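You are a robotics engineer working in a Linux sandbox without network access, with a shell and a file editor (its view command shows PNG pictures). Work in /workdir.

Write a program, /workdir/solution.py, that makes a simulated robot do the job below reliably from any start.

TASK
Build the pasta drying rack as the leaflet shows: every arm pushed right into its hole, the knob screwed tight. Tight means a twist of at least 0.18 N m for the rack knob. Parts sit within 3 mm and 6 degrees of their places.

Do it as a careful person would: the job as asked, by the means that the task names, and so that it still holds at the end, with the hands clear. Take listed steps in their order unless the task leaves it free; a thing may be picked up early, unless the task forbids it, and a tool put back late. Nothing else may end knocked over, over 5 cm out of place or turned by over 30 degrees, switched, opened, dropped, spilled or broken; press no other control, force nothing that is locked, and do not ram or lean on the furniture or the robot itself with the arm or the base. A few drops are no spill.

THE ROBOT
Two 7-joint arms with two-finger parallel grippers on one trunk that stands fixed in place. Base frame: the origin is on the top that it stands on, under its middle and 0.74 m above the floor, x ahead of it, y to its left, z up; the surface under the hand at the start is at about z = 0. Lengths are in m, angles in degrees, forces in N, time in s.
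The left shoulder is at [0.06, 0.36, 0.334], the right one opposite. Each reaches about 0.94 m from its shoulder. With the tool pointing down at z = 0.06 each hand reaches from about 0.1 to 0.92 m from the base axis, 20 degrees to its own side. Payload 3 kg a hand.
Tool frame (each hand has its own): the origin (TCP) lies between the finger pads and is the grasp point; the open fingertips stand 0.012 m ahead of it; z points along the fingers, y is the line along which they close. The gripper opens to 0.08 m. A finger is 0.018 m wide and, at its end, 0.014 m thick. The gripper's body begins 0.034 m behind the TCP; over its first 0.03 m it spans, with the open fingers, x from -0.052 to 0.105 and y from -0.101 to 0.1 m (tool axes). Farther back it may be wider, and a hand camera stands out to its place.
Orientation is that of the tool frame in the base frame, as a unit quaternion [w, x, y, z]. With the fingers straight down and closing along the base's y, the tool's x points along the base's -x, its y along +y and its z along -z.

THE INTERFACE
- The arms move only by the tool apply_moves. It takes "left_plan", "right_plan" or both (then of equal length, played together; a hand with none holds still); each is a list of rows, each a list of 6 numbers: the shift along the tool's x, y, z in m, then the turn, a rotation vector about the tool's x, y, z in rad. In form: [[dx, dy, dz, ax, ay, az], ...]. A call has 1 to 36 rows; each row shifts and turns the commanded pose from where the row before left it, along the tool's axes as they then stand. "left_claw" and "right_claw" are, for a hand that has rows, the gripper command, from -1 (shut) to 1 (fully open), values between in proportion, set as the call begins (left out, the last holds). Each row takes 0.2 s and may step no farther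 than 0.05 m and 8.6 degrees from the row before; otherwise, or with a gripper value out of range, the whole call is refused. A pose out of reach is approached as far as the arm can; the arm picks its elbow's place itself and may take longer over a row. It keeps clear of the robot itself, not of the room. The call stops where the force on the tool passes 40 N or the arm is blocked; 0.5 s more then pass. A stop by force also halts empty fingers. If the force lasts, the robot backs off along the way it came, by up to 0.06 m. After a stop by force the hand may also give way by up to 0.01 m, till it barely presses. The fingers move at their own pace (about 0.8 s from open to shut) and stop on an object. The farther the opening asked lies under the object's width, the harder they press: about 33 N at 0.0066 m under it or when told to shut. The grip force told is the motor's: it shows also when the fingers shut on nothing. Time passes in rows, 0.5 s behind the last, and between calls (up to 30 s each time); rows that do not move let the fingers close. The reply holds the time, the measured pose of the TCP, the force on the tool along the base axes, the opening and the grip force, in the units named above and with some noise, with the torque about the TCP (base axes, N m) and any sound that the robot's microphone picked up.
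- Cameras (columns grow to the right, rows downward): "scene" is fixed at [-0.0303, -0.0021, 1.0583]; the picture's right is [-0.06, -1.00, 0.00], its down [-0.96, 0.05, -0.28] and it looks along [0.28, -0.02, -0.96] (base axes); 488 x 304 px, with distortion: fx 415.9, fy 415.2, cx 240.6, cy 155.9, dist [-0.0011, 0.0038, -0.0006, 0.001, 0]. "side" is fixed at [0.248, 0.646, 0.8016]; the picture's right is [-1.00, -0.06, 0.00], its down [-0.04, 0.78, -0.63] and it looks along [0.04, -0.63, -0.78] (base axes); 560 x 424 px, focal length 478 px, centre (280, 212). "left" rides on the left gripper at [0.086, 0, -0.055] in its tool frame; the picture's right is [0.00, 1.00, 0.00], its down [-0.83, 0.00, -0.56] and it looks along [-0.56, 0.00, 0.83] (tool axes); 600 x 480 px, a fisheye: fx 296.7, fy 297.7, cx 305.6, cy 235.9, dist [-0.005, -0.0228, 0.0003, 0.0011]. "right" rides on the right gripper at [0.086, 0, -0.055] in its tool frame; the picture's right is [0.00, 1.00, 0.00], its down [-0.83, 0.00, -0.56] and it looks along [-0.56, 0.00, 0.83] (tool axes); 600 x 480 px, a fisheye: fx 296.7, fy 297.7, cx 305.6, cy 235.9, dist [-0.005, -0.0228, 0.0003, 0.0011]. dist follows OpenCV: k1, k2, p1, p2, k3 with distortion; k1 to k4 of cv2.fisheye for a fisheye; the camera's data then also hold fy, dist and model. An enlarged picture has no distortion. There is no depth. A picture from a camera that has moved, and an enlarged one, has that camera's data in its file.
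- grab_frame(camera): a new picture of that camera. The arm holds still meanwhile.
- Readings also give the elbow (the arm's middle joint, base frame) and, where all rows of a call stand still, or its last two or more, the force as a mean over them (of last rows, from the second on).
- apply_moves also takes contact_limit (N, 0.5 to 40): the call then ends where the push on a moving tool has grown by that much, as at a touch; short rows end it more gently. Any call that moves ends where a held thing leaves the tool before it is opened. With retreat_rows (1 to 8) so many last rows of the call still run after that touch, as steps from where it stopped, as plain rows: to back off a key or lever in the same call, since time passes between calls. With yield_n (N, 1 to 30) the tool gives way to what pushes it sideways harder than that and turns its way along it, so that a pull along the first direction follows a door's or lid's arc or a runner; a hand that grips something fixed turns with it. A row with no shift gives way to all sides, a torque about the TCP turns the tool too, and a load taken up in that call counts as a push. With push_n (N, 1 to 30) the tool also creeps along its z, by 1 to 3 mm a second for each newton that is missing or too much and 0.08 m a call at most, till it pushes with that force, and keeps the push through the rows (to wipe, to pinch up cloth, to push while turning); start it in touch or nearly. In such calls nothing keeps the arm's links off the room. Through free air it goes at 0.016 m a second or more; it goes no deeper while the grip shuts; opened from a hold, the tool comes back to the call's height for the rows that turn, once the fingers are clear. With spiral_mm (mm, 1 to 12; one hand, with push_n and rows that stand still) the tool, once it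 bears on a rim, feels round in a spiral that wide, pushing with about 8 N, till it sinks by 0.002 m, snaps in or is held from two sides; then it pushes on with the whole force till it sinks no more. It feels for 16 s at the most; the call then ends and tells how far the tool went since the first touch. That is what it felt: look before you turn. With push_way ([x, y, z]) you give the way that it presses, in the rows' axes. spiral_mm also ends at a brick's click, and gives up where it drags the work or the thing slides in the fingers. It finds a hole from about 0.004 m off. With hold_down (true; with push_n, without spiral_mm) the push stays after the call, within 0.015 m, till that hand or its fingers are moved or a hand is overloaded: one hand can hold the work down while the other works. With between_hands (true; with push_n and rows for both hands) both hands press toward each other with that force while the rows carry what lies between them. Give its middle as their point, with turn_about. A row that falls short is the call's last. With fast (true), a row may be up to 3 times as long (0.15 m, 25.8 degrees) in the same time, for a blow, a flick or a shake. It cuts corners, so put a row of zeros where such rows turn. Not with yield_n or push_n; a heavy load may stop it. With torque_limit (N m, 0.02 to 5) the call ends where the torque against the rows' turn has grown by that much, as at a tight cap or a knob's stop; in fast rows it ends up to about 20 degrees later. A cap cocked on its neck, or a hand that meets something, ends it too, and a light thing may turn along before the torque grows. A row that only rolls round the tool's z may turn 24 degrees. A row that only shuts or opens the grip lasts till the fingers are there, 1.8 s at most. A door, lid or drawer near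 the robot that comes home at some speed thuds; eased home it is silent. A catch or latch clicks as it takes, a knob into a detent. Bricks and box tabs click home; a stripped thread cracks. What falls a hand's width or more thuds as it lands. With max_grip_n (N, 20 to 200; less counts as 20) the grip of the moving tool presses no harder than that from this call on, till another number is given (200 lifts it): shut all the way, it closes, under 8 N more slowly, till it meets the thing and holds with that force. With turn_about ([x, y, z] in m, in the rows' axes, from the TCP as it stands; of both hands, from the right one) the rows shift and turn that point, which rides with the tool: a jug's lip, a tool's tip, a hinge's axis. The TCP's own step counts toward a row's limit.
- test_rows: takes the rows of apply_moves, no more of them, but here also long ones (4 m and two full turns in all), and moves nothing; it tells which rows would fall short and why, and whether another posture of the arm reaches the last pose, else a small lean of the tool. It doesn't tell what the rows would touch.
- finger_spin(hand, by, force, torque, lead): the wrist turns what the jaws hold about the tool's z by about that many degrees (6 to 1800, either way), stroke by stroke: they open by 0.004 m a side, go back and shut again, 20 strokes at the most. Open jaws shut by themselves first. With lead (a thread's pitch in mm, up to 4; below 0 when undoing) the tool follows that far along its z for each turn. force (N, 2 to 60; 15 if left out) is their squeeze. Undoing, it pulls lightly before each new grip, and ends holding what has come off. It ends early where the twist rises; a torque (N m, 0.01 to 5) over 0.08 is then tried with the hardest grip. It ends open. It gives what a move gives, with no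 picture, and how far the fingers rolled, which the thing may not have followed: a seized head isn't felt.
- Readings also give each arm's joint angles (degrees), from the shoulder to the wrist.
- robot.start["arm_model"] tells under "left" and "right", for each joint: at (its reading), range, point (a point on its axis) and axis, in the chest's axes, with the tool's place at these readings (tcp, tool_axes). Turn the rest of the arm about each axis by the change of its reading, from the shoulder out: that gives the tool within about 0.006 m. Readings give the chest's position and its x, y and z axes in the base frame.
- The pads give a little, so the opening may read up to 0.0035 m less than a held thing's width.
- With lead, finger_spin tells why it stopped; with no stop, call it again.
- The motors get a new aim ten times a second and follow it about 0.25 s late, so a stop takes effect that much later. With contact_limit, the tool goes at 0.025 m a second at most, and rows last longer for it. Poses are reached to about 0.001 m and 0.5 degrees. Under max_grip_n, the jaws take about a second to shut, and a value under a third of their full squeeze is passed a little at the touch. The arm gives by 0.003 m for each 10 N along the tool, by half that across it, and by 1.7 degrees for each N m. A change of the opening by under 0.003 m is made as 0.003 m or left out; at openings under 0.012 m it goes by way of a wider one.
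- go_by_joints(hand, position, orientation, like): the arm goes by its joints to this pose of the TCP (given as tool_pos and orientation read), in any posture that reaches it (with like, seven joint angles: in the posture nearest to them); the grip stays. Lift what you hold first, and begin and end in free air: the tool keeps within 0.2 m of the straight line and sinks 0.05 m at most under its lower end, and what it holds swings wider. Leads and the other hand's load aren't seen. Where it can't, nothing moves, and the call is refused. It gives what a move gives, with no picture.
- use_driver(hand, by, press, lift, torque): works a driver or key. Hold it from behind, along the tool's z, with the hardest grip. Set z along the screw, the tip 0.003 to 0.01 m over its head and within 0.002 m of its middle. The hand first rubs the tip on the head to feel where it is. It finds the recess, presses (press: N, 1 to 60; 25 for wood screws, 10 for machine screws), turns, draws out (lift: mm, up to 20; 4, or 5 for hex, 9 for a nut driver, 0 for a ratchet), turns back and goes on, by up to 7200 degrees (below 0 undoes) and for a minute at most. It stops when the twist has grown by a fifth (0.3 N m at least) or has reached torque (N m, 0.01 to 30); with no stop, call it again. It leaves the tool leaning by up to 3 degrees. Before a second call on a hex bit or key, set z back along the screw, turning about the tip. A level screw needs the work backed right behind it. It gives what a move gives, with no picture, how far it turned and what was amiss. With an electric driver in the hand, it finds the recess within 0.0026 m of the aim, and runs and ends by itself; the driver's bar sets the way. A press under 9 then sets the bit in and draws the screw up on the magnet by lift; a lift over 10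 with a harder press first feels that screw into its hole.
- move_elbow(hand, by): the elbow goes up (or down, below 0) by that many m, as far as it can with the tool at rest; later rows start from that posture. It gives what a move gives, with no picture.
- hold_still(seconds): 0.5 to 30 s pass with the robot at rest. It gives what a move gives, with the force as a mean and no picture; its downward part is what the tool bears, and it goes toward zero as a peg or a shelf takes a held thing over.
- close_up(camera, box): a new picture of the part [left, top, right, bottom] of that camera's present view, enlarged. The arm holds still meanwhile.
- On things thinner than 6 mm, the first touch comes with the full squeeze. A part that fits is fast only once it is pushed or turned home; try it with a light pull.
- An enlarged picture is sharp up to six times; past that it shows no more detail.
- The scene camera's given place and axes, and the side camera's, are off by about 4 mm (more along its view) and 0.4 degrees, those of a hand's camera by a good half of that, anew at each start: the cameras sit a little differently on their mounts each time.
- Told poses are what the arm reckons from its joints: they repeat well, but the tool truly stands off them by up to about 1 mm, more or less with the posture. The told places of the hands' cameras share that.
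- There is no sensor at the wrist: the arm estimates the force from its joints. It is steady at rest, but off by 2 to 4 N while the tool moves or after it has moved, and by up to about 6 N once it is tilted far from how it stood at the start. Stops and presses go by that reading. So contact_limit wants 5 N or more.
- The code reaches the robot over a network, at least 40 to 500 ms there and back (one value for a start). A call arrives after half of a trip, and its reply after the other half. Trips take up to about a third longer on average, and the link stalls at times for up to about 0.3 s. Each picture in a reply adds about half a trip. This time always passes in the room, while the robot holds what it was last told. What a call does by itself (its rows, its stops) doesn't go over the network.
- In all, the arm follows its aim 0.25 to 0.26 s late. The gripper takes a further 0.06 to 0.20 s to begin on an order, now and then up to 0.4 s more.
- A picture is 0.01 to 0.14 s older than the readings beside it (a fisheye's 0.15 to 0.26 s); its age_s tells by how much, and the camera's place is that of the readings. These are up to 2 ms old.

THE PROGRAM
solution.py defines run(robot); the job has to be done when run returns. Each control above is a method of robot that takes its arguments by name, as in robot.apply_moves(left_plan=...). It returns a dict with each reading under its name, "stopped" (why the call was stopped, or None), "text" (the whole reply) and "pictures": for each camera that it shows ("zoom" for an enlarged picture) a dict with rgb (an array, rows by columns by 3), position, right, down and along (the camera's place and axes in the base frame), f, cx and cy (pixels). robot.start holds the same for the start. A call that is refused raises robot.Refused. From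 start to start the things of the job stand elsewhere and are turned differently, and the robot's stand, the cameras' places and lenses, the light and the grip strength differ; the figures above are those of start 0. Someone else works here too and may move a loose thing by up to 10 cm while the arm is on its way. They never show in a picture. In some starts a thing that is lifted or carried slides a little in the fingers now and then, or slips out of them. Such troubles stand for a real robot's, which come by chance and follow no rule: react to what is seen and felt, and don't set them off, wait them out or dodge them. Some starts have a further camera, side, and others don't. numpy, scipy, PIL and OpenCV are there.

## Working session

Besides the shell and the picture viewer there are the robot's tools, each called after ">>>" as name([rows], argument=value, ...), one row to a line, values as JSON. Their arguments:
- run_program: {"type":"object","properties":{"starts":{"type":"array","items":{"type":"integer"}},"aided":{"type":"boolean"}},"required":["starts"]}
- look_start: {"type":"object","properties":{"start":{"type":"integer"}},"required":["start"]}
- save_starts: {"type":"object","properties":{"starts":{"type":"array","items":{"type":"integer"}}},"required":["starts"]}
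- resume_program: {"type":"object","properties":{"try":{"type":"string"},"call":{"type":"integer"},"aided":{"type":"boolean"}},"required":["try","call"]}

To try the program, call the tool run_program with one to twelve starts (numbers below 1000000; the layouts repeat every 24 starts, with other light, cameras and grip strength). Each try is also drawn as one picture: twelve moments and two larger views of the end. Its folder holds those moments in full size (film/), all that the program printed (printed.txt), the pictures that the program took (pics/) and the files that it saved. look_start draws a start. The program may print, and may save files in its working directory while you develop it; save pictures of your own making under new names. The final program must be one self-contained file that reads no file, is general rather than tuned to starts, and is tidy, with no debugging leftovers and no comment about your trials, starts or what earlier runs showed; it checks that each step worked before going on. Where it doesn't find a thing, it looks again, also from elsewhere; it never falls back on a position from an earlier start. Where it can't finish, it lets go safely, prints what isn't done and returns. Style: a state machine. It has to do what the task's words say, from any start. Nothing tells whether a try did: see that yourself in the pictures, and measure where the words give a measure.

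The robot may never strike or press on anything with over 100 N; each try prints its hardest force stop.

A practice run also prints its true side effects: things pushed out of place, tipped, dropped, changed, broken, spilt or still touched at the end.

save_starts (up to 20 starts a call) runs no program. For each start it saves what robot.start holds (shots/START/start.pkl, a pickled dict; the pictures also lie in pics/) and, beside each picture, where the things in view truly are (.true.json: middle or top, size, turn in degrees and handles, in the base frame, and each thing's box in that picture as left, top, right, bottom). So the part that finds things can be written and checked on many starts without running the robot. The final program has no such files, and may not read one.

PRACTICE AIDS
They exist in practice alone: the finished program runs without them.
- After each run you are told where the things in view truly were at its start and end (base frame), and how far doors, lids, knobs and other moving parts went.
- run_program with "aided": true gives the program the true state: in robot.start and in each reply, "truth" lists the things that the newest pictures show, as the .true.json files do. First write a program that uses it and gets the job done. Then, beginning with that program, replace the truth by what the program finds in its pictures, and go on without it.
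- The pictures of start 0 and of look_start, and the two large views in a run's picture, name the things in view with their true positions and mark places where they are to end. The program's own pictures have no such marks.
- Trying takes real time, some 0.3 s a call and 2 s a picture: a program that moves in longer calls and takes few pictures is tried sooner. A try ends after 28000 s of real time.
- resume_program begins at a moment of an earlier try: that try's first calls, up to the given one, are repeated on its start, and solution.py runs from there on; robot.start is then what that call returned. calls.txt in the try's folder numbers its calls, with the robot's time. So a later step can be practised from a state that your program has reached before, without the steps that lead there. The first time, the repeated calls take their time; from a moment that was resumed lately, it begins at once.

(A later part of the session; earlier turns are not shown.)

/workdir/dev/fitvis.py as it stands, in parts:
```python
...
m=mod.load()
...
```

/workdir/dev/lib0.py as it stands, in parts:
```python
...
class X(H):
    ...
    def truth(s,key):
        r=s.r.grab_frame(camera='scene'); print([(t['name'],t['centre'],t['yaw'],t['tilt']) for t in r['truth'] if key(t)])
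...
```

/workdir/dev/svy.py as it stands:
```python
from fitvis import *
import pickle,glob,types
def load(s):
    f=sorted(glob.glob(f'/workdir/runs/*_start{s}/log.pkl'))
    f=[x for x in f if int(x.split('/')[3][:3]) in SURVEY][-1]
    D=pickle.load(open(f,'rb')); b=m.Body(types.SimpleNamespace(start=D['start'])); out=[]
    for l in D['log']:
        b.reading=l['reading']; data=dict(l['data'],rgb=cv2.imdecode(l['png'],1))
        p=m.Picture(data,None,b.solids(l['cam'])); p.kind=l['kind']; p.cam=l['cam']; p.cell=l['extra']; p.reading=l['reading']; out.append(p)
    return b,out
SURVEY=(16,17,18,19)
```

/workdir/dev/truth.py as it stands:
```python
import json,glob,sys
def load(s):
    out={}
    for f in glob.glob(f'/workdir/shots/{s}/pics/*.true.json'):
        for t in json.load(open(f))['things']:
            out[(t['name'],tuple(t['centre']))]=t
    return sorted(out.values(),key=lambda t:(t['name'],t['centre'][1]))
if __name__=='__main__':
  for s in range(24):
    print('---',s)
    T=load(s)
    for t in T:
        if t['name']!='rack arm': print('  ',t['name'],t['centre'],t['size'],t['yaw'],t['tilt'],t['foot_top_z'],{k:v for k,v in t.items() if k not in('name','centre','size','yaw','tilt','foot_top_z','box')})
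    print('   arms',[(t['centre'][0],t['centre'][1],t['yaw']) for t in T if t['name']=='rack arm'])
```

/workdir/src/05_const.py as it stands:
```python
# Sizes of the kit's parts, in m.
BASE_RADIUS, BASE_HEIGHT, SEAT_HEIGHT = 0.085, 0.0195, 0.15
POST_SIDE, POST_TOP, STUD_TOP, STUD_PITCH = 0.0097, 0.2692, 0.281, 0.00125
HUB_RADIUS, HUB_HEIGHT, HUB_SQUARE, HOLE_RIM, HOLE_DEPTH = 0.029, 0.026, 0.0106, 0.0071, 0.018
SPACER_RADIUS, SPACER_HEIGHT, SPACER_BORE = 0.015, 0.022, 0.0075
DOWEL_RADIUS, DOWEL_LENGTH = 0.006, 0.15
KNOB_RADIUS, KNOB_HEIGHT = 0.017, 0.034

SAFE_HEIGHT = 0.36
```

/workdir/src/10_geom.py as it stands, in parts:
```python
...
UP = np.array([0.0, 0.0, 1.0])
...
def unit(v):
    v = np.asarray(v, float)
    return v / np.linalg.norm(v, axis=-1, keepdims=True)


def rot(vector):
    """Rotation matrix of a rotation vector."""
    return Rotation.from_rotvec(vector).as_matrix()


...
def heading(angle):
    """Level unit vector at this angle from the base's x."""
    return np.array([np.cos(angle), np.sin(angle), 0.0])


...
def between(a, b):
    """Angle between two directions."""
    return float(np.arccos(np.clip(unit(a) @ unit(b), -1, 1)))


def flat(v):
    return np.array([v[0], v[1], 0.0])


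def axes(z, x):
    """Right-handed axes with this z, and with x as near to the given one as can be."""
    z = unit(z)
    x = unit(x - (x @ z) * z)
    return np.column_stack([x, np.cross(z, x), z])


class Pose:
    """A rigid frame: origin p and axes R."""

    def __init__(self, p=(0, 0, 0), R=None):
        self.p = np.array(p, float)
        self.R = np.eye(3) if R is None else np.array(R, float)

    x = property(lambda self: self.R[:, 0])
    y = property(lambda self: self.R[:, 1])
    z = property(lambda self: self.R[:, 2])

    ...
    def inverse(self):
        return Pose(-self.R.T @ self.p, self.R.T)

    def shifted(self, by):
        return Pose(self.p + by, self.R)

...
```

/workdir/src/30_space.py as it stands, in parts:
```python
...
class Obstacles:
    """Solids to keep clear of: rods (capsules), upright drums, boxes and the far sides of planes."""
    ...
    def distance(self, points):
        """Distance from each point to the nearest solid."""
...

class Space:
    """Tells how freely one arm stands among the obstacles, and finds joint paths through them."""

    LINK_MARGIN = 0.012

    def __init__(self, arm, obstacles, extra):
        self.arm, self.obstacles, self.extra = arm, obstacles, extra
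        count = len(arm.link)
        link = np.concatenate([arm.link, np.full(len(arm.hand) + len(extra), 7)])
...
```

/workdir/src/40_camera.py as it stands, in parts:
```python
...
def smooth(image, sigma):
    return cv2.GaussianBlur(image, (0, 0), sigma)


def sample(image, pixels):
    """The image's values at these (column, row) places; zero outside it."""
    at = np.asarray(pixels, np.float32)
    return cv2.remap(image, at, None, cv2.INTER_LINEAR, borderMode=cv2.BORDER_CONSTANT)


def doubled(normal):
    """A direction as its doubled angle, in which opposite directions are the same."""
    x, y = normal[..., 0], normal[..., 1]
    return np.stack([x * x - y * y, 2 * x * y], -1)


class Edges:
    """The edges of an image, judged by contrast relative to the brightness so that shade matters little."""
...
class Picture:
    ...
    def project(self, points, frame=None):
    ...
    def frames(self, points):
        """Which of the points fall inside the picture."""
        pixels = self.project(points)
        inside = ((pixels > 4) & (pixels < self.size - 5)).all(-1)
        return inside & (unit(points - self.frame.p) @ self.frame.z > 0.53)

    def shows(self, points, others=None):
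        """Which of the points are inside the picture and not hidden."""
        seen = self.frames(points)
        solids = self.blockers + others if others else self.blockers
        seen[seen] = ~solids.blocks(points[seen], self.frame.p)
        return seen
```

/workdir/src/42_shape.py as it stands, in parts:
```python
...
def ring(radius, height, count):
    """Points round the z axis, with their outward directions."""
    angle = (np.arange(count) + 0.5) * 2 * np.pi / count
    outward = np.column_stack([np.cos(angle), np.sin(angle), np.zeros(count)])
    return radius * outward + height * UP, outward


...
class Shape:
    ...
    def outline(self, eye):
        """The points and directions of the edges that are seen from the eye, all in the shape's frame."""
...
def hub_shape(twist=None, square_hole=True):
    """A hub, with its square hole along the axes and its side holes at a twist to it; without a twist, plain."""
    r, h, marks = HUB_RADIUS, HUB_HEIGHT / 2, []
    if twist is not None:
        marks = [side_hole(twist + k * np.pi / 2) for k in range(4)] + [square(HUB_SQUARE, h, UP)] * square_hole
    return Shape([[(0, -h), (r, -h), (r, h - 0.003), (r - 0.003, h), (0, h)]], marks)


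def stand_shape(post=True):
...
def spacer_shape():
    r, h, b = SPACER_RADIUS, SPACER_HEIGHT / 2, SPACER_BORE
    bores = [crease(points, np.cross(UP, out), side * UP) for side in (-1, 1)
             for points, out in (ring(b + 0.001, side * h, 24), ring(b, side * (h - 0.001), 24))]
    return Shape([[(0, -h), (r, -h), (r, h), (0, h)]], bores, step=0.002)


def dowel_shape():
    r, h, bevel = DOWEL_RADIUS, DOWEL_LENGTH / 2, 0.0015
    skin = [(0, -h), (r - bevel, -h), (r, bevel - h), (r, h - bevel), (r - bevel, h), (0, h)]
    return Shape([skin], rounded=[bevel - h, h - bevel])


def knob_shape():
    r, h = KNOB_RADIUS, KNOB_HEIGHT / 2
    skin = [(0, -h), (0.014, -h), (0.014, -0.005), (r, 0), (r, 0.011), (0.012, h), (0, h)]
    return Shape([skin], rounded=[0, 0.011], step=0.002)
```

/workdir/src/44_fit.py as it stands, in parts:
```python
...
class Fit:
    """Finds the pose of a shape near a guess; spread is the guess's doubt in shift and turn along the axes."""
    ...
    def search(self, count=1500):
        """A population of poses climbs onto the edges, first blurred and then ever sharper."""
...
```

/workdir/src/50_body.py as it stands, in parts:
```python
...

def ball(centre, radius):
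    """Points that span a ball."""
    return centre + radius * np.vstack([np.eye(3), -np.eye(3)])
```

View /workdir/dev/v.png

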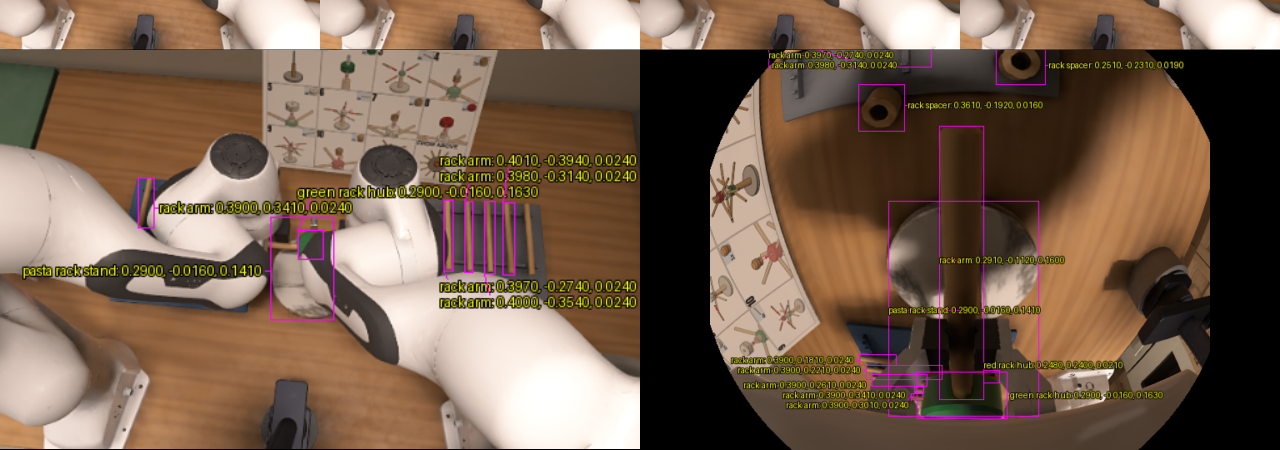

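```bash
cd /workdir && cat > src/46_kit.py <<'E'
# ---------------------------------------------------------------- the kit


class Kind:
    """A kind of part: its shape, the height along its axis where it is best gripped, and its side holes' twist."""

    def __init__(self, name, shape, grip_height=0.0, twist=None):
        self.name, self.shape, self.grip_height, self.twist = name, shape, grip_height, twist
        self.rough = shape if twist is None else hub_shape()
        self.radius, self.half = shape.radius, shape.top


GREEN, WHITE, RED = HUBS = [Kind(f"{colour} hub", hub_shape(twist), 0.006, twist) for colour, twist in
                            (("green", 0.0), ("white", np.radians(30)), ("red", np.radians(60)))]
SPACER = Kind("spacer", spacer_shape(), 0.004)
KNOB = Kind("knob", knob_shape(), 0.0055)
ARM = Kind("arm", dowel_shape())
STAND = stand_shape()
STACK = [GREEN, SPACER, WHITE, SPACER, RED, KNOB]
SEATED = HUB_RADIUS - HOLE_DEPTH + DOWEL_LENGTH / 2


class Part:
    """A part and where it is; its z is its axis."""

    def __init__(self, kind, pose, quality=1.0):
        self.kind, self.pose, self.quality = kind, pose, quality

    def solids(self):
        if self.kind is ARM:
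            reach = (ARM.half - 0.003) * self.pose.z
            return Obstacles(rods=[(self.pose.p - reach, self.pose.p + reach, ARM.radius)])
        return Obstacles(drums=[(self.pose, self.kind.radius, self.kind.half)])

    def spheres(self):
        """Spheres (x, y, z, radius) that cover the part."""
        kind = self.kind
        if kind is ARM:
            points, radius = np.linspace(-1, 1, 13)[:, None] * (kind.half - 0.004) * UP, 0.0075
        else:
            radius = min(kind.half, 0.011)
            points = np.vstack([ring(kind.radius - radius, z, 6)[0] for z in {radius - kind.half, kind.half - radius}])
        return np.column_stack([self.pose(points), np.full(len(points), radius)])

    def extent(self, margin=0.0):
        """Points that span the part."""
        spheres = self.spheres()
        return np.vstack([ball(sphere[:3], sphere[3] + margin) for sphere in spheres])

    def overlaps(self, other):
        spheres = self.spheres()
        return bool((other.solids().distance(spheres[:, :3]) < spheres[:, 3] - 0.006).any())

    @property
    def tilt(self):
        return between(self.pose.z, UP)


class Rack:
    """The stand with so many parts of the stack on its post, and the holes (level, number) that have their arms."""

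    def __init__(self, pose, height=0, filled=()):
        self.pose, self.height, self.filled = pose, height, set(filled)

    def seat(self, level):
        below = sum(2 * kind.half for kind in STACK[:level])
        return self.pose * Pose((SEAT_HEIGHT + below + STACK[level].half) * UP)

    def arm(self, hole):
        """The pose of the arm in a hole, its z outward."""
        level, number = hole
        outward = heading(STACK[level].twist + number * np.pi / 2)
        return self.seat(level) * Pose(SEATED * outward, axes(outward, UP))

    def holes(self, below=len(STACK)):
        return [(level, number) for level in range(below) if STACK[level] in HUBS for number in range(4)]

    def open_holes(self):
        return [hole for hole in self.holes(self.height) if hole not in self.filled]

    def before(self, level):
        """The rack as it will be when that level is to go on."""
        return Rack(self.pose, level, self.holes(level))

    def needs(self):
        return STACK[self.height:] + [ARM] * (len(self.holes()) - len(self.filled))

    def solids(self, bare=False, leave_out=None):
        """The rack's solids; bare leaves out the stand itself."""
        pose, solids = self.pose, Obstacles()
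        if not bare:
            solids = Obstacles(rods=[(pose(SEAT_HEIGHT * UP), pose((STUD_TOP - 0.005) * UP), 0.005)], drums=[
                (pose * Pose(BASE_HEIGHT / 2 * UP), BASE_RADIUS, BASE_HEIGHT / 2),
                (pose * Pose(SEAT_HEIGHT / 2 * UP), 0.018, SEAT_HEIGHT / 2)])
        for level in set(range(self.height)) - {leave_out}:
            solids += Part(STACK[level], self.seat(level)).solids()
        for hole in self.filled - {leave_out}:
            solids += Part(ARM, self.arm(hole).shifted(-0.002 * UP)).solids()
        return solids
E
cat > src/48_find.py <<'E'
# ---------------------------------------------------------------- finding things


def level_grid(low, high, pitch, height):
    """Points in a level plane; rows run along y and columns along x."""
    x, y = np.meshgrid(np.arange(low[0], high[0], pitch), np.arange(low[1], high[1], pitch))
    return np.dstack([x, y, np.full_like(x, height)])


def warmth(rgb):
    """How far a colour is from blue toward red, whatever its brightness; wood is warm."""
    return np.log((rgb[..., 0] + 4.0) / (rgb[..., 2] + 4.0))


def greenness(rgb):
    return np.log((rgb[..., 1] + 4.0) / (rgb[..., 0] + 4.0))


def colour_at(picture, points):
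    """The middle colour of those of the points that the picture frames."""
    pixels = picture.project(points)
    return np.median(sample(picture.rgb, np.clip(pixels, 0, picture.size - 1)[None])[0], axis=0)


class Room:
    """The tabletop's extent, and the walls and the leaflet that stand where it ends."""

    PITCH = 0.01

    def __init__(self, pictures):
        grid = level_grid((0.15, -1.1), (1.0, 0.6), self.PITCH, 0.0)
        table = np.zeros(grid.shape[:2], bool)
        for picture in pictures:
            seen = picture.shows(grid.reshape(-1, 3)).reshape(table.shape)
            tone = warmth(sample(smooth(picture.rgb.astype(np.float32), 1), picture.project(grid)))
            near = tone[seen & (grid[..., 0] < 0.55) & (np.abs(grid[..., 1]) < 0.4)]
            grey, wood = np.percentile(near, [20, 75])
            table |= seen & (tone > wood - 0.25)
        table = cv2.morphologyEx(table.astype(np.uint8), cv2.MORPH_OPEN, np.ones((3, 3))) > 0
        x, y = grid[0, :, 0], grid[:, 0, 1]
        reach = np.where(table, x, -np.inf).max(1)
        along = np.convolve(table.sum(1) >= 8, np.ones(5), "same") > 2.5
        self.right = y[along].min() - self.PITCH / 2
        self.front = np.percentile(reach[along], 75) + self.PITCH / 2
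        short = along & (reach < self.front - 0.1) & (reach > self.front - 0.3)
        count, labels = cv2.connectedComponents(short.astype(np.uint8)[None])
        widest = labels[0] == 1 + np.argmax(np.bincount(labels[0], minlength=2)[1:])
        self.solids = Obstacles(planes=[(UP, 0.0), (-heading(0), -self.front), (heading(np.pi / 2), self.right)])
        self.solids += self._overhang(0.25, 0.72) + self._overhang(0.12, 0.58) + POLE
        self.leaflet = None
        if widest.sum() * self.PITCH > 0.1:
            self.leaflet = (np.median(reach[widest]), y[widest].min() - 0.02, y[widest].max() + 0.02)
            self.solids += self._easel(*self.leaflet)

    def _overhang(self, depth, height):
        """Space by the front wall that is kept free for a shelf."""
        return Obstacles(boxes=[(Pose((self.front, 0, height + 0.5)), np.array([depth, 2, 0.5]))])

    def _easel(self, foot, right, left):
        slope = np.array([self.front - 0.05 - foot, 0, LEAFLET_HEIGHT])
        turn = axes(slope, heading(0))
        middle = np.array([foot, (right + left) / 2, 0]) + slope / 2 + 0.1 * turn[:, 0]
        return Obstacles(boxes=[(Pose(middle, turn), np.array([0.1, (left - right) / 2, np.linalg.norm(slope) / 2]))])

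    def holds(self, points):
        """Which of the points lie over the open table."""
        return self.solids.distance(points * (1, 1, 0) + 0.02 * UP) > 0.005


class Overhead:
    """A picture redrawn as the table would look from straight above, in which shapes are sought by their outlines."""

    HEIGHT = 0.022

    def __init__(self, picture, room, pitch=0.001):
        self.picture, self.pitch = picture, pitch
        coarse = level_grid((-0.15, -1.0), (0.8, 0.8), 0.01, self.HEIGHT).reshape(-1, 3)
        coarse = coarse[room.holds(coarse) & (unit(picture.frame.p - coarse)[:, 2] > 0.6)]
        coarse = coarse[picture.shows(coarse)]
        self.empty = len(coarse) < 10
        if self.empty:
            return
        low = coarse.min(0)[:2] - 0.02
        self.grid = level_grid(low, coarse.max(0)[:2] + 0.02, pitch, self.HEIGHT)
        marks = np.zeros(self.grid.shape[:2], np.uint8)
        marks[tuple(np.round((coarse[:, :2] - low) / pitch).astype(int).T[::-1])] = 1
        self.seen = (cv2.dilate(marks, np.ones((int(0.011 / pitch) + 1,) * 2)) > 0) & picture.frames(self.grid)
        self.rgb = sample(smooth(picture.rgb.astype(np.float32), 0.6), picture.project(self.grid))
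        field = Edges(self.rgb, 0.9).field(1.5) * self.seen[..., None]
        self.field = field / np.maximum(np.linalg.norm(field, axis=2, keepdims=True), 1)

    def guesses(self, shape, rests, count, least=0.25):
        """The likeliest poses of a shape that lies in one of these ways."""
        if self.empty:
            return []
        scores, heights = [], []
        for rest in rests:
            points, tangents = shape.outline(rest.inverse()(5 * UP + 0.01))
            points, tangents = rest(points), tangents @ rest.R.T
            low = points[:, 2] < rest.p[2] + 0.03
            points, normals = points[low], doubled(unit(np.cross(tangents[low], UP)[:, :2]))
            cells = np.round(points[:, 1::-1] / self.pitch).astype(int)
            half = np.abs(cells).max(0)
            kernel = np.zeros((*(2 * half + 1), 2), np.float32)
            np.add.at(kernel, tuple((cells + half).T), normals / len(points))
            scores.append(sum(cv2.filter2D(self.field[..., k], -1, kernel[..., k], borderType=cv2.BORDER_CONSTANT)
                              for k in range(2)))
            heights.append(points[:, 2].mean())
        which, best = np.argmax(scores, 0), np.max(scores, 0) * self.seen
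        peak = (best >= cv2.dilate(best, np.ones((17, 17)))) & (best > least)
        eye, out = self.picture.frame.p, []
        for row, column in np.argwhere(peak)[np.argsort(-best[peak])][:count]:
            k = which[row, column]
            place = eye + (self.grid[row, column] - eye) * (eye[2] - heights[k]) / (eye[2] - self.HEIGHT)
            out.append((best[row, column], rests[k].shifted(flat(place))))
        return out


def leaning(height, tilt, count, period=2 * np.pi):
    """Poses at this height whose axes lean by the tilt, all round."""
    return [Pose(height * UP, rot(tilt * heading(angle))) for angle in np.arange(count) * period / count]
E
python3 - <<'P'
s=open('/workdir/src/50_body.py').read()
i=s.index('def ball(')
ball=s[i:]; s=s[:i].rstrip()+'\n'
open('/workdir/src/50_body.py','w').write(s)
g=open('/workdir/src/10_geom.py').read()
g=g.replace('class Pose:',ball+'\n\nclass Pose:')
open('/workdir/src/10_geom.py','w').write(g)
c=open('/workdir/src/05_const.py').read()
c=c.replace('KNOB_RADIUS, KNOB_HEIGHT = 0.017, 0.034\n','KNOB_RADIUS, KNOB_HEIGHT = 0.017, 0.034\nLEAFLET_HEIGHT = 0.27\n')
open('/workdir/src/05_const.py','w').write(c)
p=open('/workdir/src/30_space.py').read()
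p=p.replace('class Space:','''# The robot's camera pole: its foot, its clamp, the pole and its head.
POLE = Obstacles(drums=[(Pose(0.03 * UP), 0.052, 0.03)], boxes=[(Pose(0.09 * UP), np.array([0.08, 0.03, 0.04]))],
                 rods=[(0.1 * UP, np.array([-0.16, 0, 0.8]), 0.028), ((-0.12, 0, 0.85), (-0.12, 0, 0.85), 0.09)])


class Space:''')
open('/workdir/src/30_space.py','w').write(p)
P
cat > /tmp/t6.py <<'E'
from svy import *
import truth
for s in (0,14):
    b,P=load(s); t=time.time()
    room=m.Room([p for p in P if p.kind=='fish' and abs(p.frame.x[1])>0.9]); print(room.front,room.right,room.leaflet,time.time()-t)
    T=truth.load(s)
    for i,p in enumerate(P):
        if p.kind!='tile' or i not in (3,6,12,13,16,23,24,35,37,5): continue
        t=time.time(); o=m.Overhead(p,room); t1=time.time()-t
        for name,shape,rests,sp in [('hub',m.RED.rough,m.leaning(.017,0,1),[.004,.004,.005,.12,.12,0]),('spacer',m.SPACER.shape,m.leaning(.015,0,1)+m.leaning(.017,.45,8),[.004,.004,.005,.15,.15,0]),('knob',m.KNOB.shape,m.leaning(.021,0,1),[.004,.004,.005,.05,.05,0]),('arm',m.ARM.shape,m.leaning(.02,np.pi/2,45,np.pi),[.006,.006,.007,.02,.02,.03])]:
            t=time.time(); G=o.guesses(shape,rests,10 if name=='arm' else 4); t2=time.time()-t; out=[]
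            for sc,g in G:
                F=m.Fit([p],shape,g,sp).search(480)
                near=min(T,key=lambda q:np.linalg.norm(np.array(q['centre'])[:2]-F.pose.p[:2])); e=F.pose.p-near['centre']
                out.append(f"{sc:.2f}/{F.quality:.2f}/{F.seen:.1f}"+(f"[{near['name'][-3:]} {e[0]*1e3:.0f},{e[1]*1e3:.0f},{e[2]*1e3:.0f}]" if np.linalg.norm(e[:2])<0.015 else f"({F.pose.p[0]:.2f},{F.pose.p[1]:.2f})"))
            if out: print(s,i,name,f'{t1:.2f} {t2:.2f} {time.time()-t-t2:.2f}',' '.join(out))
E
./py /tmp/t6.py
```

```text
0.6950000000000005 -0.6949999999999997 (np.float64(0.4700000000000003), np.float64(-0.2399999999999993), np.float64(0.09000000000000095)) 0.1828601360321045
0 3 hub 0.08 0.02 0.11 0.89/0.94/1.0[hub -2,-1,1] 0.36/0.64/0.5[hub -3,-1,-3] 0.28/0.34/1.0(0.27,-0.08) 0.25/0.35/1.0(0.38,-0.20)
0 3 spacer 0.08 0.20 0.07 0.70/0.86/0.9[cer -4,-1,4] 0.45/0.55/1.0(0.40,0.28) 0.45/0.40/1.0(0.30,0.28) 0.45/0.49/1.0(0.41,0.24)
0 3 knob 0.08 0.02 0.06 0.38/0.42/0.8(0.30,-0.14) 0.37/0.38/1.0(0.40,0.29) 0.35/0.43/1.0[cer -2,11,7] 0.34/0.39/1.0(0.40,0.25)
0 3 arm 0.08 0.93 0.17 0.62/0.88/1.0[arm -2,-3,-1] 0.61/0.86/1.0[arm -2,-3,-1] 0.60/0.89/1.0[arm -1,-2,-1] 0.59/0.77/1.0(0.34,0.14) 0.57/0.86/1.0[arm -1,-2,-2] 0.51/0.90/1.0[arm -1,-2,-1] 0.49/0.87/1.0[arm -1,-2,-2] 0.47/0.68/1.0(0.34,0.14) 0.47/0.43/1.0(0.16,0.19) 0.46/0.86/1.0[arm -2,-3,-1]
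0 5 hub 0.07 0.02 0.11 0.48/0.84/0.7[hub -2,-1,0] 0.41/0.37/1.0(0.23,0.58) 0.35/0.35/1.0(0.25,0.58) 0.34/0.39/1.0(0.26,0.70)
0 5 spacer 0.07 0.17 0.07 0.42/0.39/0.9(0.40,0.31) 0.42/0.39/1.0(0.40,0.32) 0.39/0.38/1.0(0.28,0.56) 0.39/0.38/1.0(0.27,0.69)
0 5 knob 0.07 0.01 0.06 0.34/0.21/1.0(0.28,0.56) 0.34/0.32/1.0(0.25,0.68) 0.32/0.41/0.9(0.40,0.32) 0.31/0.29/1.0(0.37,0.69)
0 5 arm 0.07 0.72 0.17 0.55/0.96/1.0[arm -1,-1,-0] 0.49/0.68/1.0(0.31,0.34) 0.47/0.42/1.0(0.35,0.61) 0.47/0.39/0.9(0.47,0.61) 0.46/0.44/1.0(0.32,0.61) 0.44/0.50/1.0(0.23,0.37) 0.43/0.45/0.8(0.19,0.61) 0.43/0.68/1.0(0.31,0.34) 0.42/0.37/1.0(0.44,0.61) 0.41/0.35/1.0(0.42,0.61)
0 6 spacer 0.07 0.18 0.11 0.48/0.43/1.0(0.41,0.24) 0.47/0.44/1.0(0.41,0.16) 0.47/0.45/1.0(0.30,0.28) 0.47/0.44/1.0(0.40,0.20)
0 6 knob 0.07 0.02 0.06 0.34/0.32/1.0(0.40,0.25) 0.33/0.26/1.0(0.40,0.21) 0.32/0.41/0.6(0.40,0.28) 0.30/0.34/1.0(0.40,0.16)
0 6 arm 0.07 0.70 0.18 0.62/0.84/1.0(0.34,0.14) 0.61/0.95/1.0[arm -2,-2,1] 0.61/0.93/1.0[arm -2,-2,0] 0.59/0.90/1.0[arm -2,-2,0] 0.52/0.50/1.0(0.47,0.02) 0.52/0.82/1.0(0.34,0.13) 0.49/0.55/0.8(0.65,0.19) 0.48/0.85/1.0[arm 3,-6,-17] 0.48/0.85/1.0(0.34,0.14) 0.47/0.52/0.8(0.43,0.21)
0 12 hub 0.05 0.01 0.10 0.28/0.31/1.0(0.31,-0.37) 0.28/0.22/1.0(0.18,-0.42) 0.26/0.29/1.0(0.31,-0.41)
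0 12 spacer 0.05 0.12 0.07 0.54/0.43/1.0(0.19,-0.42) 0.51/0.48/1.0(0.40,-0.41) 0.50/0.47/1.0(0.40,-0.37) 0.46/0.45/1.0(0.40,-0.34)
0 12 knob 0.05 0.01 0.07 0.71/0.91/1.0(0.19,-0.41) 0.43/0.45/1.0(0.40,-0.33) 0.43/0.43/1.0(0.40,-0.37) 0.42/0.40/1.0(0.40,-0.41)
0 12 arm 0.05 0.57 0.18 0.71/0.78/1.0[arm -2,-0,0] 0.70/0.78/1.0[arm -1,-0,0] 0.62/0.75/1.0(0.33,-0.43) 0.54/0.83/1.0[arm 3,1,-17] 0.46/0.51/1.0(0.38,-0.39) 0.45/0.55/0.9(0.16,-0.39) 0.44/0.48/1.0(0.38,-0.35) 0.42/0.76/1.0(0.33,-0.43) 0.41/0.49/0.9(0.15,-0.39) 0.39/0.47/1.0(0.24,-0.68)
0 13 hub 0.07 0.02 0.11 0.32/0.27/1.0(0.50,-0.30) 0.31/0.44/0.9(0.54,-0.29) 0.27/0.29/1.0(0.31,-0.37) 0.27/0.29/1.0(0.31,-0.33)
0 13 spacer 0.07 0.13 0.07 0.90/0.81/1.0[cer -3,3,-4] 0.88/0.87/1.0[cer -2,2,-0] 0.55/0.46/1.0(0.19,-0.41) 0.50/0.47/1.0(0.40,-0.37)
0 13 knob 0.07 0.02 0.07 0.70/0.92/1.0(0.19,-0.41) 0.60/0.46/1.0[cer 0,0,3] 0.58/0.44/1.0[cer 0,-5,12] 0.45/0.44/1.0(0.40,-0.37)
0 13 arm 0.07 0.75 0.19 0.73/0.80/1.0[arm -2,-0,0] 0.71/0.79/1.0[arm -1,-0,0] 0.67/0.80/1.0[arm -2,-0,1] 0.66/0.89/1.0[arm -2,1,0] 0.66/0.90/1.0[arm -1,1,1] 0.66/0.80/1.0(0.33,-0.43) 0.53/0.79/1.0[arm 3,1,-16] 0.52/0.84/1.0[arm 3,2,-17] 0.52/0.89/1.0[arm -2,1,0] 0.49/0.54/1.0(0.38,-0.39)
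0 16 hub 0.06 0.01 0.10 0.27/0.27/1.0(0.31,-0.37) 0.26/0.23/1.0(0.31,-0.41) 0.25/0.27/1.0(0.36,-0.37)
0 16 spacer 0.06 0.12 0.07 0.49/0.44/1.0(0.40,-0.37) 0.46/0.45/1.0(0.40,-0.41) 0.41/0.43/1.0(0.37,-0.41) 0.40/0.40/1.0(0.38,-0.37)
0 16 knob 0.06 0.01 0.07 0.44/0.36/1.0(0.40,-0.37) 0.37/0.31/1.0(0.40,-0.41) 0.31/0.23/1.0(0.30,-0.41) 0.30/0.23/1.0(0.37,-0.37)
0 16 arm 0.06 0.57 0.17 0.67/0.92/0.8[arm 2,0,-12] 0.66/0.96/0.8[arm 2,-1,-13] 0.61/0.77/0.8(0.34,-0.43) 0.47/0.56/1.0(0.38,-0.39) 0.44/0.52/1.0(0.38,-0.35) 0.40/0.42/0.8(0.38,-0.68) 0.40/0.36/1.0(0.60,-0.68) 0.40/0.80/0.8(0.34,-0.43) 0.39/0.50/0.7(0.55,-0.34) 0.38/0.34/0.6(0.59,-0.33)
0 23 hub 0.11 0.03 0.12 0.73/0.84/1.0[hub -2,2,3] 0.41/0.83/1.0[hub 3,3,9] 0.30/0.25/1.0(0.29,-0.16) 0.30/0.26/1.0(0.23,0.02)
0 23 spacer 0.11 0.20 0.08 0.88/0.86/1.0[cer -4,-4,-4] 0.86/0.86/1.0[cer -2,1,1] 0.39/0.23/1.0(0.26,-0.04) 0.35/0.34/1.0(0.22,-0.18)
0 23 knob 0.11 0.02 0.08 0.53/0.41/1.0[cer -3,10,9] 0.46/0.39/1.0[cer 0,3,1] 0.34/0.30/1.0[and 2,3,-113] 0.32/0.37/1.0(0.07,-0.26)
0 23 arm 0.11 1.22 0.19 0.53/0.41/1.0(0.15,-0.18) 0.47/0.48/1.0(-0.12,-0.15) 0.47/0.47/1.0(0.14,-0.19) 0.47/0.36/1.0(0.19,-0.03) 0.45/0.46/1.0(-0.11,-0.15) 0.41/0.45/1.0(0.21,-0.10) 0.41/0.15/0.9(0.37,-0.07) 0.41/0.18/0.8(0.37,-0.06) 0.40/0.55/0.8(0.15,-0.35) 0.40/0.46/1.0(0.14,-0.20)
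0 24 hub 0.13 0.03 0.12 0.84/0.94/1.0[hub -1,2,1] 0.75/0.87/1.0[hub -2,2,2] 0.67/0.81/1.0[hub -0,2,2] 0.37/0.84/1.0[hub 4,3,10]
0 24 spacer 0.13 0.24 0.07 0.45/0.28/1.0(0.30,0.16) 0.42/0.39/1.0(0.31,0.16) 0.41/0.34/1.0(0.28,0.24) 0.39/0.36/1.0(0.29,0.20)
0 24 knob 0.13 0.03 0.07 0.35/0.35/1.0[and 2,2,-115] 0.32/0.29/1.0(0.31,0.16) 0.32/0.15/1.0(0.23,0.07) 0.32/0.30/1.0(0.27,-0.04)
0 24 arm 0.13 1.55 0.17 0.64/0.86/1.0(0.34,0.14) 0.53/0.91/1.0(0.34,0.14) 0.53/0.84/1.0(0.34,0.14) 0.52/0.51/1.0(0.14,-0.19) 0.51/0.98/0.8[arm -2,1,-8] 0.49/0.78/1.0(0.35,0.14) 0.48/0.35/1.0(0.19,-0.03) 0.48/0.97/0.6[arm -2,1,-6] 0.47/0.49/1.0(0.14,-0.19) 0.46/0.90/1.0(0.34,0.14)
0 35 hub 0.10 0.03 0.11 0.38/0.39/1.0(0.19,-0.41) 0.32/0.35/1.0(0.21,-0.43) 0.28/0.23/1.0(0.37,-0.33) 0.26/0.28/1.0(0.31,-0.25)
0 35 spacer 0.10 0.19 0.07 0.89/0.83/1.0[cer -1,-0,-5] 0.45/0.30/1.0(0.38,-0.33) 0.44/0.26/1.0(0.40,-0.33) 0.43/0.43/1.0(0.29,-0.25)
0 35 knob 0.10 0.02 0.06 0.52/0.69/1.0[cer 7,-1,2] 0.41/0.50/1.0(0.41,-0.37) 0.39/0.42/1.0(0.40,-0.29) 0.38/0.40/1.0(0.40,-0.33)
0 35 arm 0.10 1.06 0.16 0.71/0.88/1.0[arm 2,-3,-2] 0.70/0.90/1.0[arm 2,-3,-1] 0.67/0.80/1.0[arm 3,-4,-7] 0.61/0.80/0.9[arm 2,-2,1] 0.55/0.80/1.0[arm -1,-7,-13] 0.54/0.81/1.0[arm 3,-5,-11] 0.53/0.65/0.9(0.30,-0.44) 0.53/0.96/0.7(0.34,-0.44) 0.50/0.50/1.0(0.24,-0.45) 0.48/0.48/1.0(0.23,-0.46)
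0 37 hub 0.12 0.03 0.11 0.67/0.91/1.0[hub 1,0,2] 0.43/0.79/1.0[hub 10,-7,14] 0.32/0.17/1.0(0.23,0.06) 0.31/0.28/1.0(0.18,-0.08)
0 37 spacer 0.12 0.24 0.06 0.88/0.91/1.0[cer -0,-1,-4] 0.86/0.86/1.0[cer 2,-1,1] 0.44/0.33/1.0(0.26,-0.04) 0.42/0.40/1.0(0.30,-0.26)
0 37 knob 0.12 0.03 0.07 0.62/0.42/1.0[cer 6,-2,11] 0.59/0.50/1.0[cer 3,2,5] 0.36/0.31/1.0(0.30,-0.25) 0.34/0.35/1.0(-0.07,0.04)
0 37 arm 0.12 1.50 0.19 0.53/0.40/1.0(0.14,0.05) 0.51/0.46/1.0(0.14,0.07) 0.50/0.49/1.0(-0.10,-0.07) 0.46/0.39/1.0(-0.10,-0.12) 0.45/0.39/1.0(-0.10,-0.10) 0.45/0.36/1.0(0.19,0.01) 0.45/0.89/0.6[arm 0,-2,-6] 0.44/0.50/1.0(-0.10,-0.07) 0.43/0.56/0.8(0.17,0.17) 0.42/0.38/1.0(-0.10,-0.14)
0.7450000000000006 -0.8849999999999999 (np.float64(0.5100000000000003), np.float64(-0.4099999999999995), np.float64(-0.09999999999999921)) 0.11098933219909668
14 3 hub 0.08 0.02 0.08 0.55/0.70/1.0[hub 2,1,-3] 0.37/0.73/1.0[hub 2,3,1]
14 3 spacer 0.08 0.19 0.07 0.38/0.29/1.0(0.45,0.04) 0.37/0.37/1.0(0.46,-0.04) 0.37/0.26/1.0(0.45,-0.04) 0.37/0.30/1.0(0.33,-0.04)
14 3 knob 0.08 0.02 0.07 0.31/0.38/1.0(0.46,0.09) 0.31/0.34/1.0(0.46,0.05) 0.30/0.35/1.0(0.46,0.13) 0.30/0.28/1.0(0.45,0.01)
14 3 arm 0.08 0.82 0.17 0.63/0.67/1.0[arm 2,-2,-3] 0.63/0.51/1.0(0.39,-0.06) 0.61/0.67/1.0[arm 2,-0,-4] 0.61/0.60/1.0[arm 2,-0,-4] 0.60/0.90/1.0[arm 3,0,-4] 0.60/0.77/1.0[arm 2,1,-1] 0.59/0.81/1.0[arm 5,10,-6] 0.59/0.79/1.0[arm 2,-0,-3] 0.56/0.85/1.0[arm 5,10,-6] 0.52/0.69/1.0(0.42,0.11)
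14 5 hub 0.07 0.02 0.12 0.34/0.32/1.0(0.28,0.39) 0.33/0.29/1.0(0.23,0.50) 0.30/0.28/1.0(0.30,0.60) 0.29/0.41/1.0(0.31,0.51)
14 5 spacer 0.07 0.15 0.07 0.41/0.40/1.0(0.30,0.50) 0.39/0.49/1.0(0.29,0.40) 0.36/0.43/1.0(0.30,0.41) 0.34/0.42/1.0(0.25,0.35)
14 5 knob 0.07 0.01 0.06 0.36/0.26/1.0(0.31,0.50) 0.31/0.25/1.0(0.38,0.49) 0.30/0.29/1.0(0.20,0.51) 0.30/0.34/1.0(0.42,0.51)
14 5 arm 0.07 0.65 0.18 0.54/0.74/1.0(0.22,0.42) 0.53/0.67/1.0(0.24,0.42) 0.52/0.81/0.8(0.19,0.42) 0.52/0.78/0.9(0.21,0.42) 0.44/0.67/1.0(0.39,0.42) 0.43/0.72/1.0(0.40,0.42) 0.43/0.66/1.0(0.37,0.42) 0.42/0.83/0.5(0.54,0.59) 0.42/0.62/1.0(0.41,0.42) 0.42/0.63/1.0(0.44,0.42)
14 6 hub 0.07 0.02 0.09 0.30/0.88/0.5[hub 2,1,-4] 0.28/0.25/1.0(0.53,-0.04) 0.26/0.26/1.0(0.55,-0.05)
14 6 spacer 0.07 0.17 0.06 0.43/0.26/1.0(0.45,0.04) 0.42/0.34/1.0(0.46,0.09) 0.41/0.34/1.0(0.45,-0.04) 0.39/0.37/1.0(0.46,0.00)
14 6 knob 0.07 0.02 0.06 0.35/0.26/1.0(0.45,0.01) 0.33/0.31/1.0(0.45,-0.03) 0.30/0.24/1.0(0.46,0.09) 0.28/0.18/1.0(0.45,0.05)
14 6 arm 0.07 0.72 0.17 0.70/0.82/1.0[arm 5,10,-7] 0.68/0.90/1.0(0.39,-0.06) 0.66/0.62/1.0[arm 2,1,-2] 0.64/0.71/1.0[arm 2,1,-2] 0.64/0.81/1.0[arm 6,9,-8] 0.63/0.91/1.0[arm 2,1,-2] 0.61/0.70/1.0[arm 2,2,-1] 0.58/0.82/1.0[arm 5,10,-6] 0.57/0.78/1.0[arm 5,14,-2] 0.57/0.89/1.0(0.39,-0.06)
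14 12 hub 0.07 0.02 0.11 0.32/0.26/1.0[cer 9,-11,-1] 0.32/0.28/1.0[cer -7,-5,-1] 0.29/0.23/1.0(0.23,-0.62) 0.27/0.22/1.0(0.45,-0.37)
14 12 spacer 0.07 0.16 0.07 0.81/0.80/1.0[cer -2,-3,-5] 0.75/0.87/1.0[cer -2,-2,-3] 0.47/0.37/1.0(0.46,-0.45) 0.44/0.39/1.0(0.23,-0.63)
14 12 knob 0.07 0.01 0.06 0.59/0.54/1.0[cer 0,1,4] 0.57/0.51/1.0[cer 2,1,5] 0.51/0.63/1.0(0.24,-0.63) 0.37/0.28/1.0(0.45,-0.60)
14 12 arm 0.07 0.76 0.17 0.82/0.84/1.0[arm -1,-3,-5] 0.80/0.78/1.0[arm -1,-2,-4] 0.79/0.73/1.0[arm -2,-2,-3] 0.78/0.79/1.0[arm -1,-2,-3] 0.77/0.84/1.0[arm -1,-3,-5] 0.74/0.74/1.0(0.39,-0.63) 0.61/0.72/1.0[arm -2,-2,-3] 0.56/0.80/1.0[arm 5,-7,-18] 0.55/0.48/1.0(0.43,-0.51) 0.54/0.41/1.0(0.43,-0.47)
14 13 hub 0.07 0.02 0.11 0.28/0.21/1.0(0.45,-0.37) 0.27/0.22/1.0(0.29,-0.31) 0.26/0.27/1.0(0.53,-0.04) 0.26/0.26/1.0(0.37,-0.45)
14 13 spacer 0.07 0.13 0.06 0.49/0.43/1.0(0.46,-0.45) 0.46/0.40/1.0(0.34,-0.45) 0.45/0.41/1.0(0.36,-0.45) 0.43/0.35/1.0(0.45,-0.05)
14 13 knob 0.07 0.02 0.06 0.40/0.27/1.0(0.46,-0.45) 0.35/0.27/1.0(0.35,-0.44) 0.33/0.26/1.0(0.45,-0.48) 0.33/0.30/1.0(0.35,-0.48)
14 13 arm 0.07 0.72 0.17 0.80/0.70/1.0[arm -1,-3,-2] 0.79/0.80/1.0[arm -1,-2,-4] 0.63/0.86/0.7[arm 0,-4,-8] 0.58/0.80/1.0[arm -1,-2,-3] 0.54/0.60/1.0[arm 14,-4,-14] 0.54/0.83/0.9(0.39,-0.06) 0.53/0.56/1.0(0.37,-0.43) 0.53/0.53/0.8(0.43,-0.51) 0.53/0.41/1.0(0.43,-0.47) 0.49/0.57/1.0(0.37,-0.43)
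14 16 hub 0.07 0.02 0.10 0.27/0.23/1.0(0.37,-0.49) 0.26/0.26/1.0(0.37,-0.57) 0.26/0.18/1.0(0.45,-0.37) 0.26/0.22/1.0(0.37,-0.45)
14 16 spacer 0.07 0.17 0.07 0.47/0.41/1.0(0.46,-0.45) 0.43/0.36/1.0(0.36,-0.45) 0.43/0.34/1.0(0.46,-0.49) 0.42/0.34/1.0(0.46,-0.52)
14 16 knob 0.07 0.02 0.06 0.38/0.25/1.0(0.46,-0.45) 0.38/0.23/1.0(0.45,-0.60) 0.37/0.53/0.5[cer 0,1,3] 0.36/0.26/1.0(0.45,-0.52)
14 16 arm 0.07 0.71 0.18 0.82/0.88/1.0[arm -1,-3,-4] 0.81/0.73/1.0[arm -1,-2,-3] 0.81/0.84/1.0[arm -2,-2,-3] 0.80/0.89/1.0[arm -2,-3,-3] 0.80/0.80/1.0[arm -2,-2,-3] 0.76/0.83/1.0(0.39,-0.63) 0.64/0.84/1.0[arm -2,-2,-3] 0.59/0.80/1.0[arm -2,-2,-3] 0.58/0.64/1.0(0.37,-0.51) 0.57/0.57/1.0(0.38,-0.43)
14 23 hub 0.10 0.03 0.11 0.83/0.87/1.0[hub -3,-3,-1] 0.74/0.80/1.0[hub -2,-4,1] 0.48/0.74/0.8[hub -2,-4,1] 0.48/0.86/1.0[hub -1,-3,3]
14 23 spacer 0.10 0.19 0.07 0.36/0.26/1.0(0.33,0.04) 0.35/0.35/1.0(-0.09,-0.03) 0.34/0.26/1.0(0.35,-0.04) 0.33/0.22/1.0(0.22,-0.21)
14 23 knob 0.10 0.02 0.08 0.31/0.23/1.0(-0.08,-0.03) 0.29/0.34/1.0[and -3,6,-110] 0.29/0.25/1.0(0.20,-0.31) 0.26/0.31/1.0[hub -1,-13,8]
14 23 arm 0.10 1.16 0.18 0.49/0.47/1.0(-0.05,-0.16) 0.47/0.80/0.6(0.39,-0.07) 0.46/0.46/1.0(0.21,0.10) 0.45/0.41/1.0(0.20,0.08) 0.45/0.90/0.6[arm -3,-8,-6] 0.44/0.40/1.0(0.21,-0.01) 0.43/0.48/1.0(-0.14,-0.08) 0.43/0.47/1.0(-0.05,-0.19) 0.42/0.46/1.0(0.21,0.10) 0.42/0.38/1.0(0.20,-0.01)
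14 24 hub 0.13 0.03 0.11 0.80/0.85/1.0[hub -2,-3,1] 0.70/0.81/1.0[hub -2,-3,1] 0.63/0.70/1.0[hub -2,-4,-0] 0.46/0.84/1.0[hub 0,-2,5]
14 24 spacer 0.13 0.24 0.06 0.46/0.40/1.0(0.34,0.11) 0.43/0.39/1.0(0.35,0.07) 0.42/0.29/1.0(0.35,0.04) 0.41/0.35/0.9(0.42,0.11)
14 24 knob 0.13 0.03 0.08 0.29/0.45/0.7(0.07,0.28) 0.29/0.27/1.0(0.35,0.12) 0.28/0.28/1.0(0.35,0.08) 0.28/0.25/1.0(-0.08,-0.03)
14 24 arm 0.13 1.47 0.19 0.52/0.73/0.9(0.36,0.13) 0.51/0.98/0.7[arm -3,-5,-7] 0.49/0.93/0.7[arm -3,-6,-8] 0.46/0.49/1.0(-0.05,0.19) 0.45/0.46/1.0(-0.05,0.17) 0.45/0.46/1.0(-0.05,0.16) 0.44/0.40/1.0(0.21,-0.01) 0.44/0.43/1.0(0.20,0.08) 0.44/0.50/1.0(-0.05,0.13) 0.44/0.45/1.0(0.21,0.10)
14 35 hub 0.10 0.03 0.11 0.33/0.25/1.0(0.19,-0.47) 0.32/0.78/0.5[hub 4,-1,5] 0.28/0.27/1.0(0.31,-0.25) 0.26/0.26/1.0(0.25,-0.40)
14 35 spacer 0.10 0.18 0.07 0.44/0.82/0.6[cer 1,-2,-3] 0.39/0.33/1.0(0.32,-0.29) 0.38/0.23/1.0(0.29,-0.32) 0.33/0.28/1.0(0.32,-0.26)
14 35 knob 0.10 0.02 0.07 0.33/0.31/1.0(0.32,-0.25) 0.33/0.29/1.0(0.32,-0.28) 0.30/0.27/1.0(0.29,-0.32) 0.29/0.17/1.0(0.20,-0.48)
14 35 arm 0.10 1.02 0.18 0.41/0.49/1.0(0.30,-0.39) 0.40/0.55/0.7(0.38,-0.39) 0.39/0.34/1.0(0.20,-0.30) 0.39/0.50/0.8(0.36,-0.39) 0.37/0.49/1.0(0.30,-0.39) 0.36/0.27/1.0(0.31,-0.38) 0.36/0.38/0.8(0.17,-0.35) 0.35/0.42/1.0(0.33,-0.39) 0.34/0.54/0.7(0.38,-0.39) 0.34/0.31/0.8(0.18,-0.33)
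14 37 hub 0.13 0.03 0.12 0.78/0.78/1.0[hub 3,-0,0] 0.71/0.84/1.0[hub 4,-0,1] 0.43/0.77/1.0[hub 11,-3,14] 0.41/0.72/1.0[hub 11,-8,13]
14 37 spacer 0.13 0.24 0.08 0.38/0.27/0.8(0.06,0.27) 0.38/0.37/1.0(0.35,-0.04) 0.36/0.31/1.0(0.21,-0.31) 0.36/0.37/1.0(0.33,-0.04)
14 37 knob 0.13 0.03 0.07 0.34/0.36/1.0[and 4,3,-117] 0.33/0.35/1.0(0.36,-0.05) 0.31/0.36/0.7(0.07,0.26) 0.30/0.09/1.0(0.18,-0.13)
14 37 arm 0.13 1.48 0.18 0.45/0.48/1.0(0.22,-0.02) 0.44/0.48/1.0(0.22,-0.02) 0.43/0.28/1.0(0.32,-0.17) 0.43/0.32/1.0(0.21,-0.31) 0.41/0.34/1.0(0.25,-0.25) 0.41/0.41/0.9(0.22,0.09) 0.41/0.35/1.0(0.25,-0.25) 0.41/0.35/1.0(0.21,0.08) 0.41/0.41/0.9(0.22,0.09) 0.41/0.35/1.0(0.21,0.05)
```

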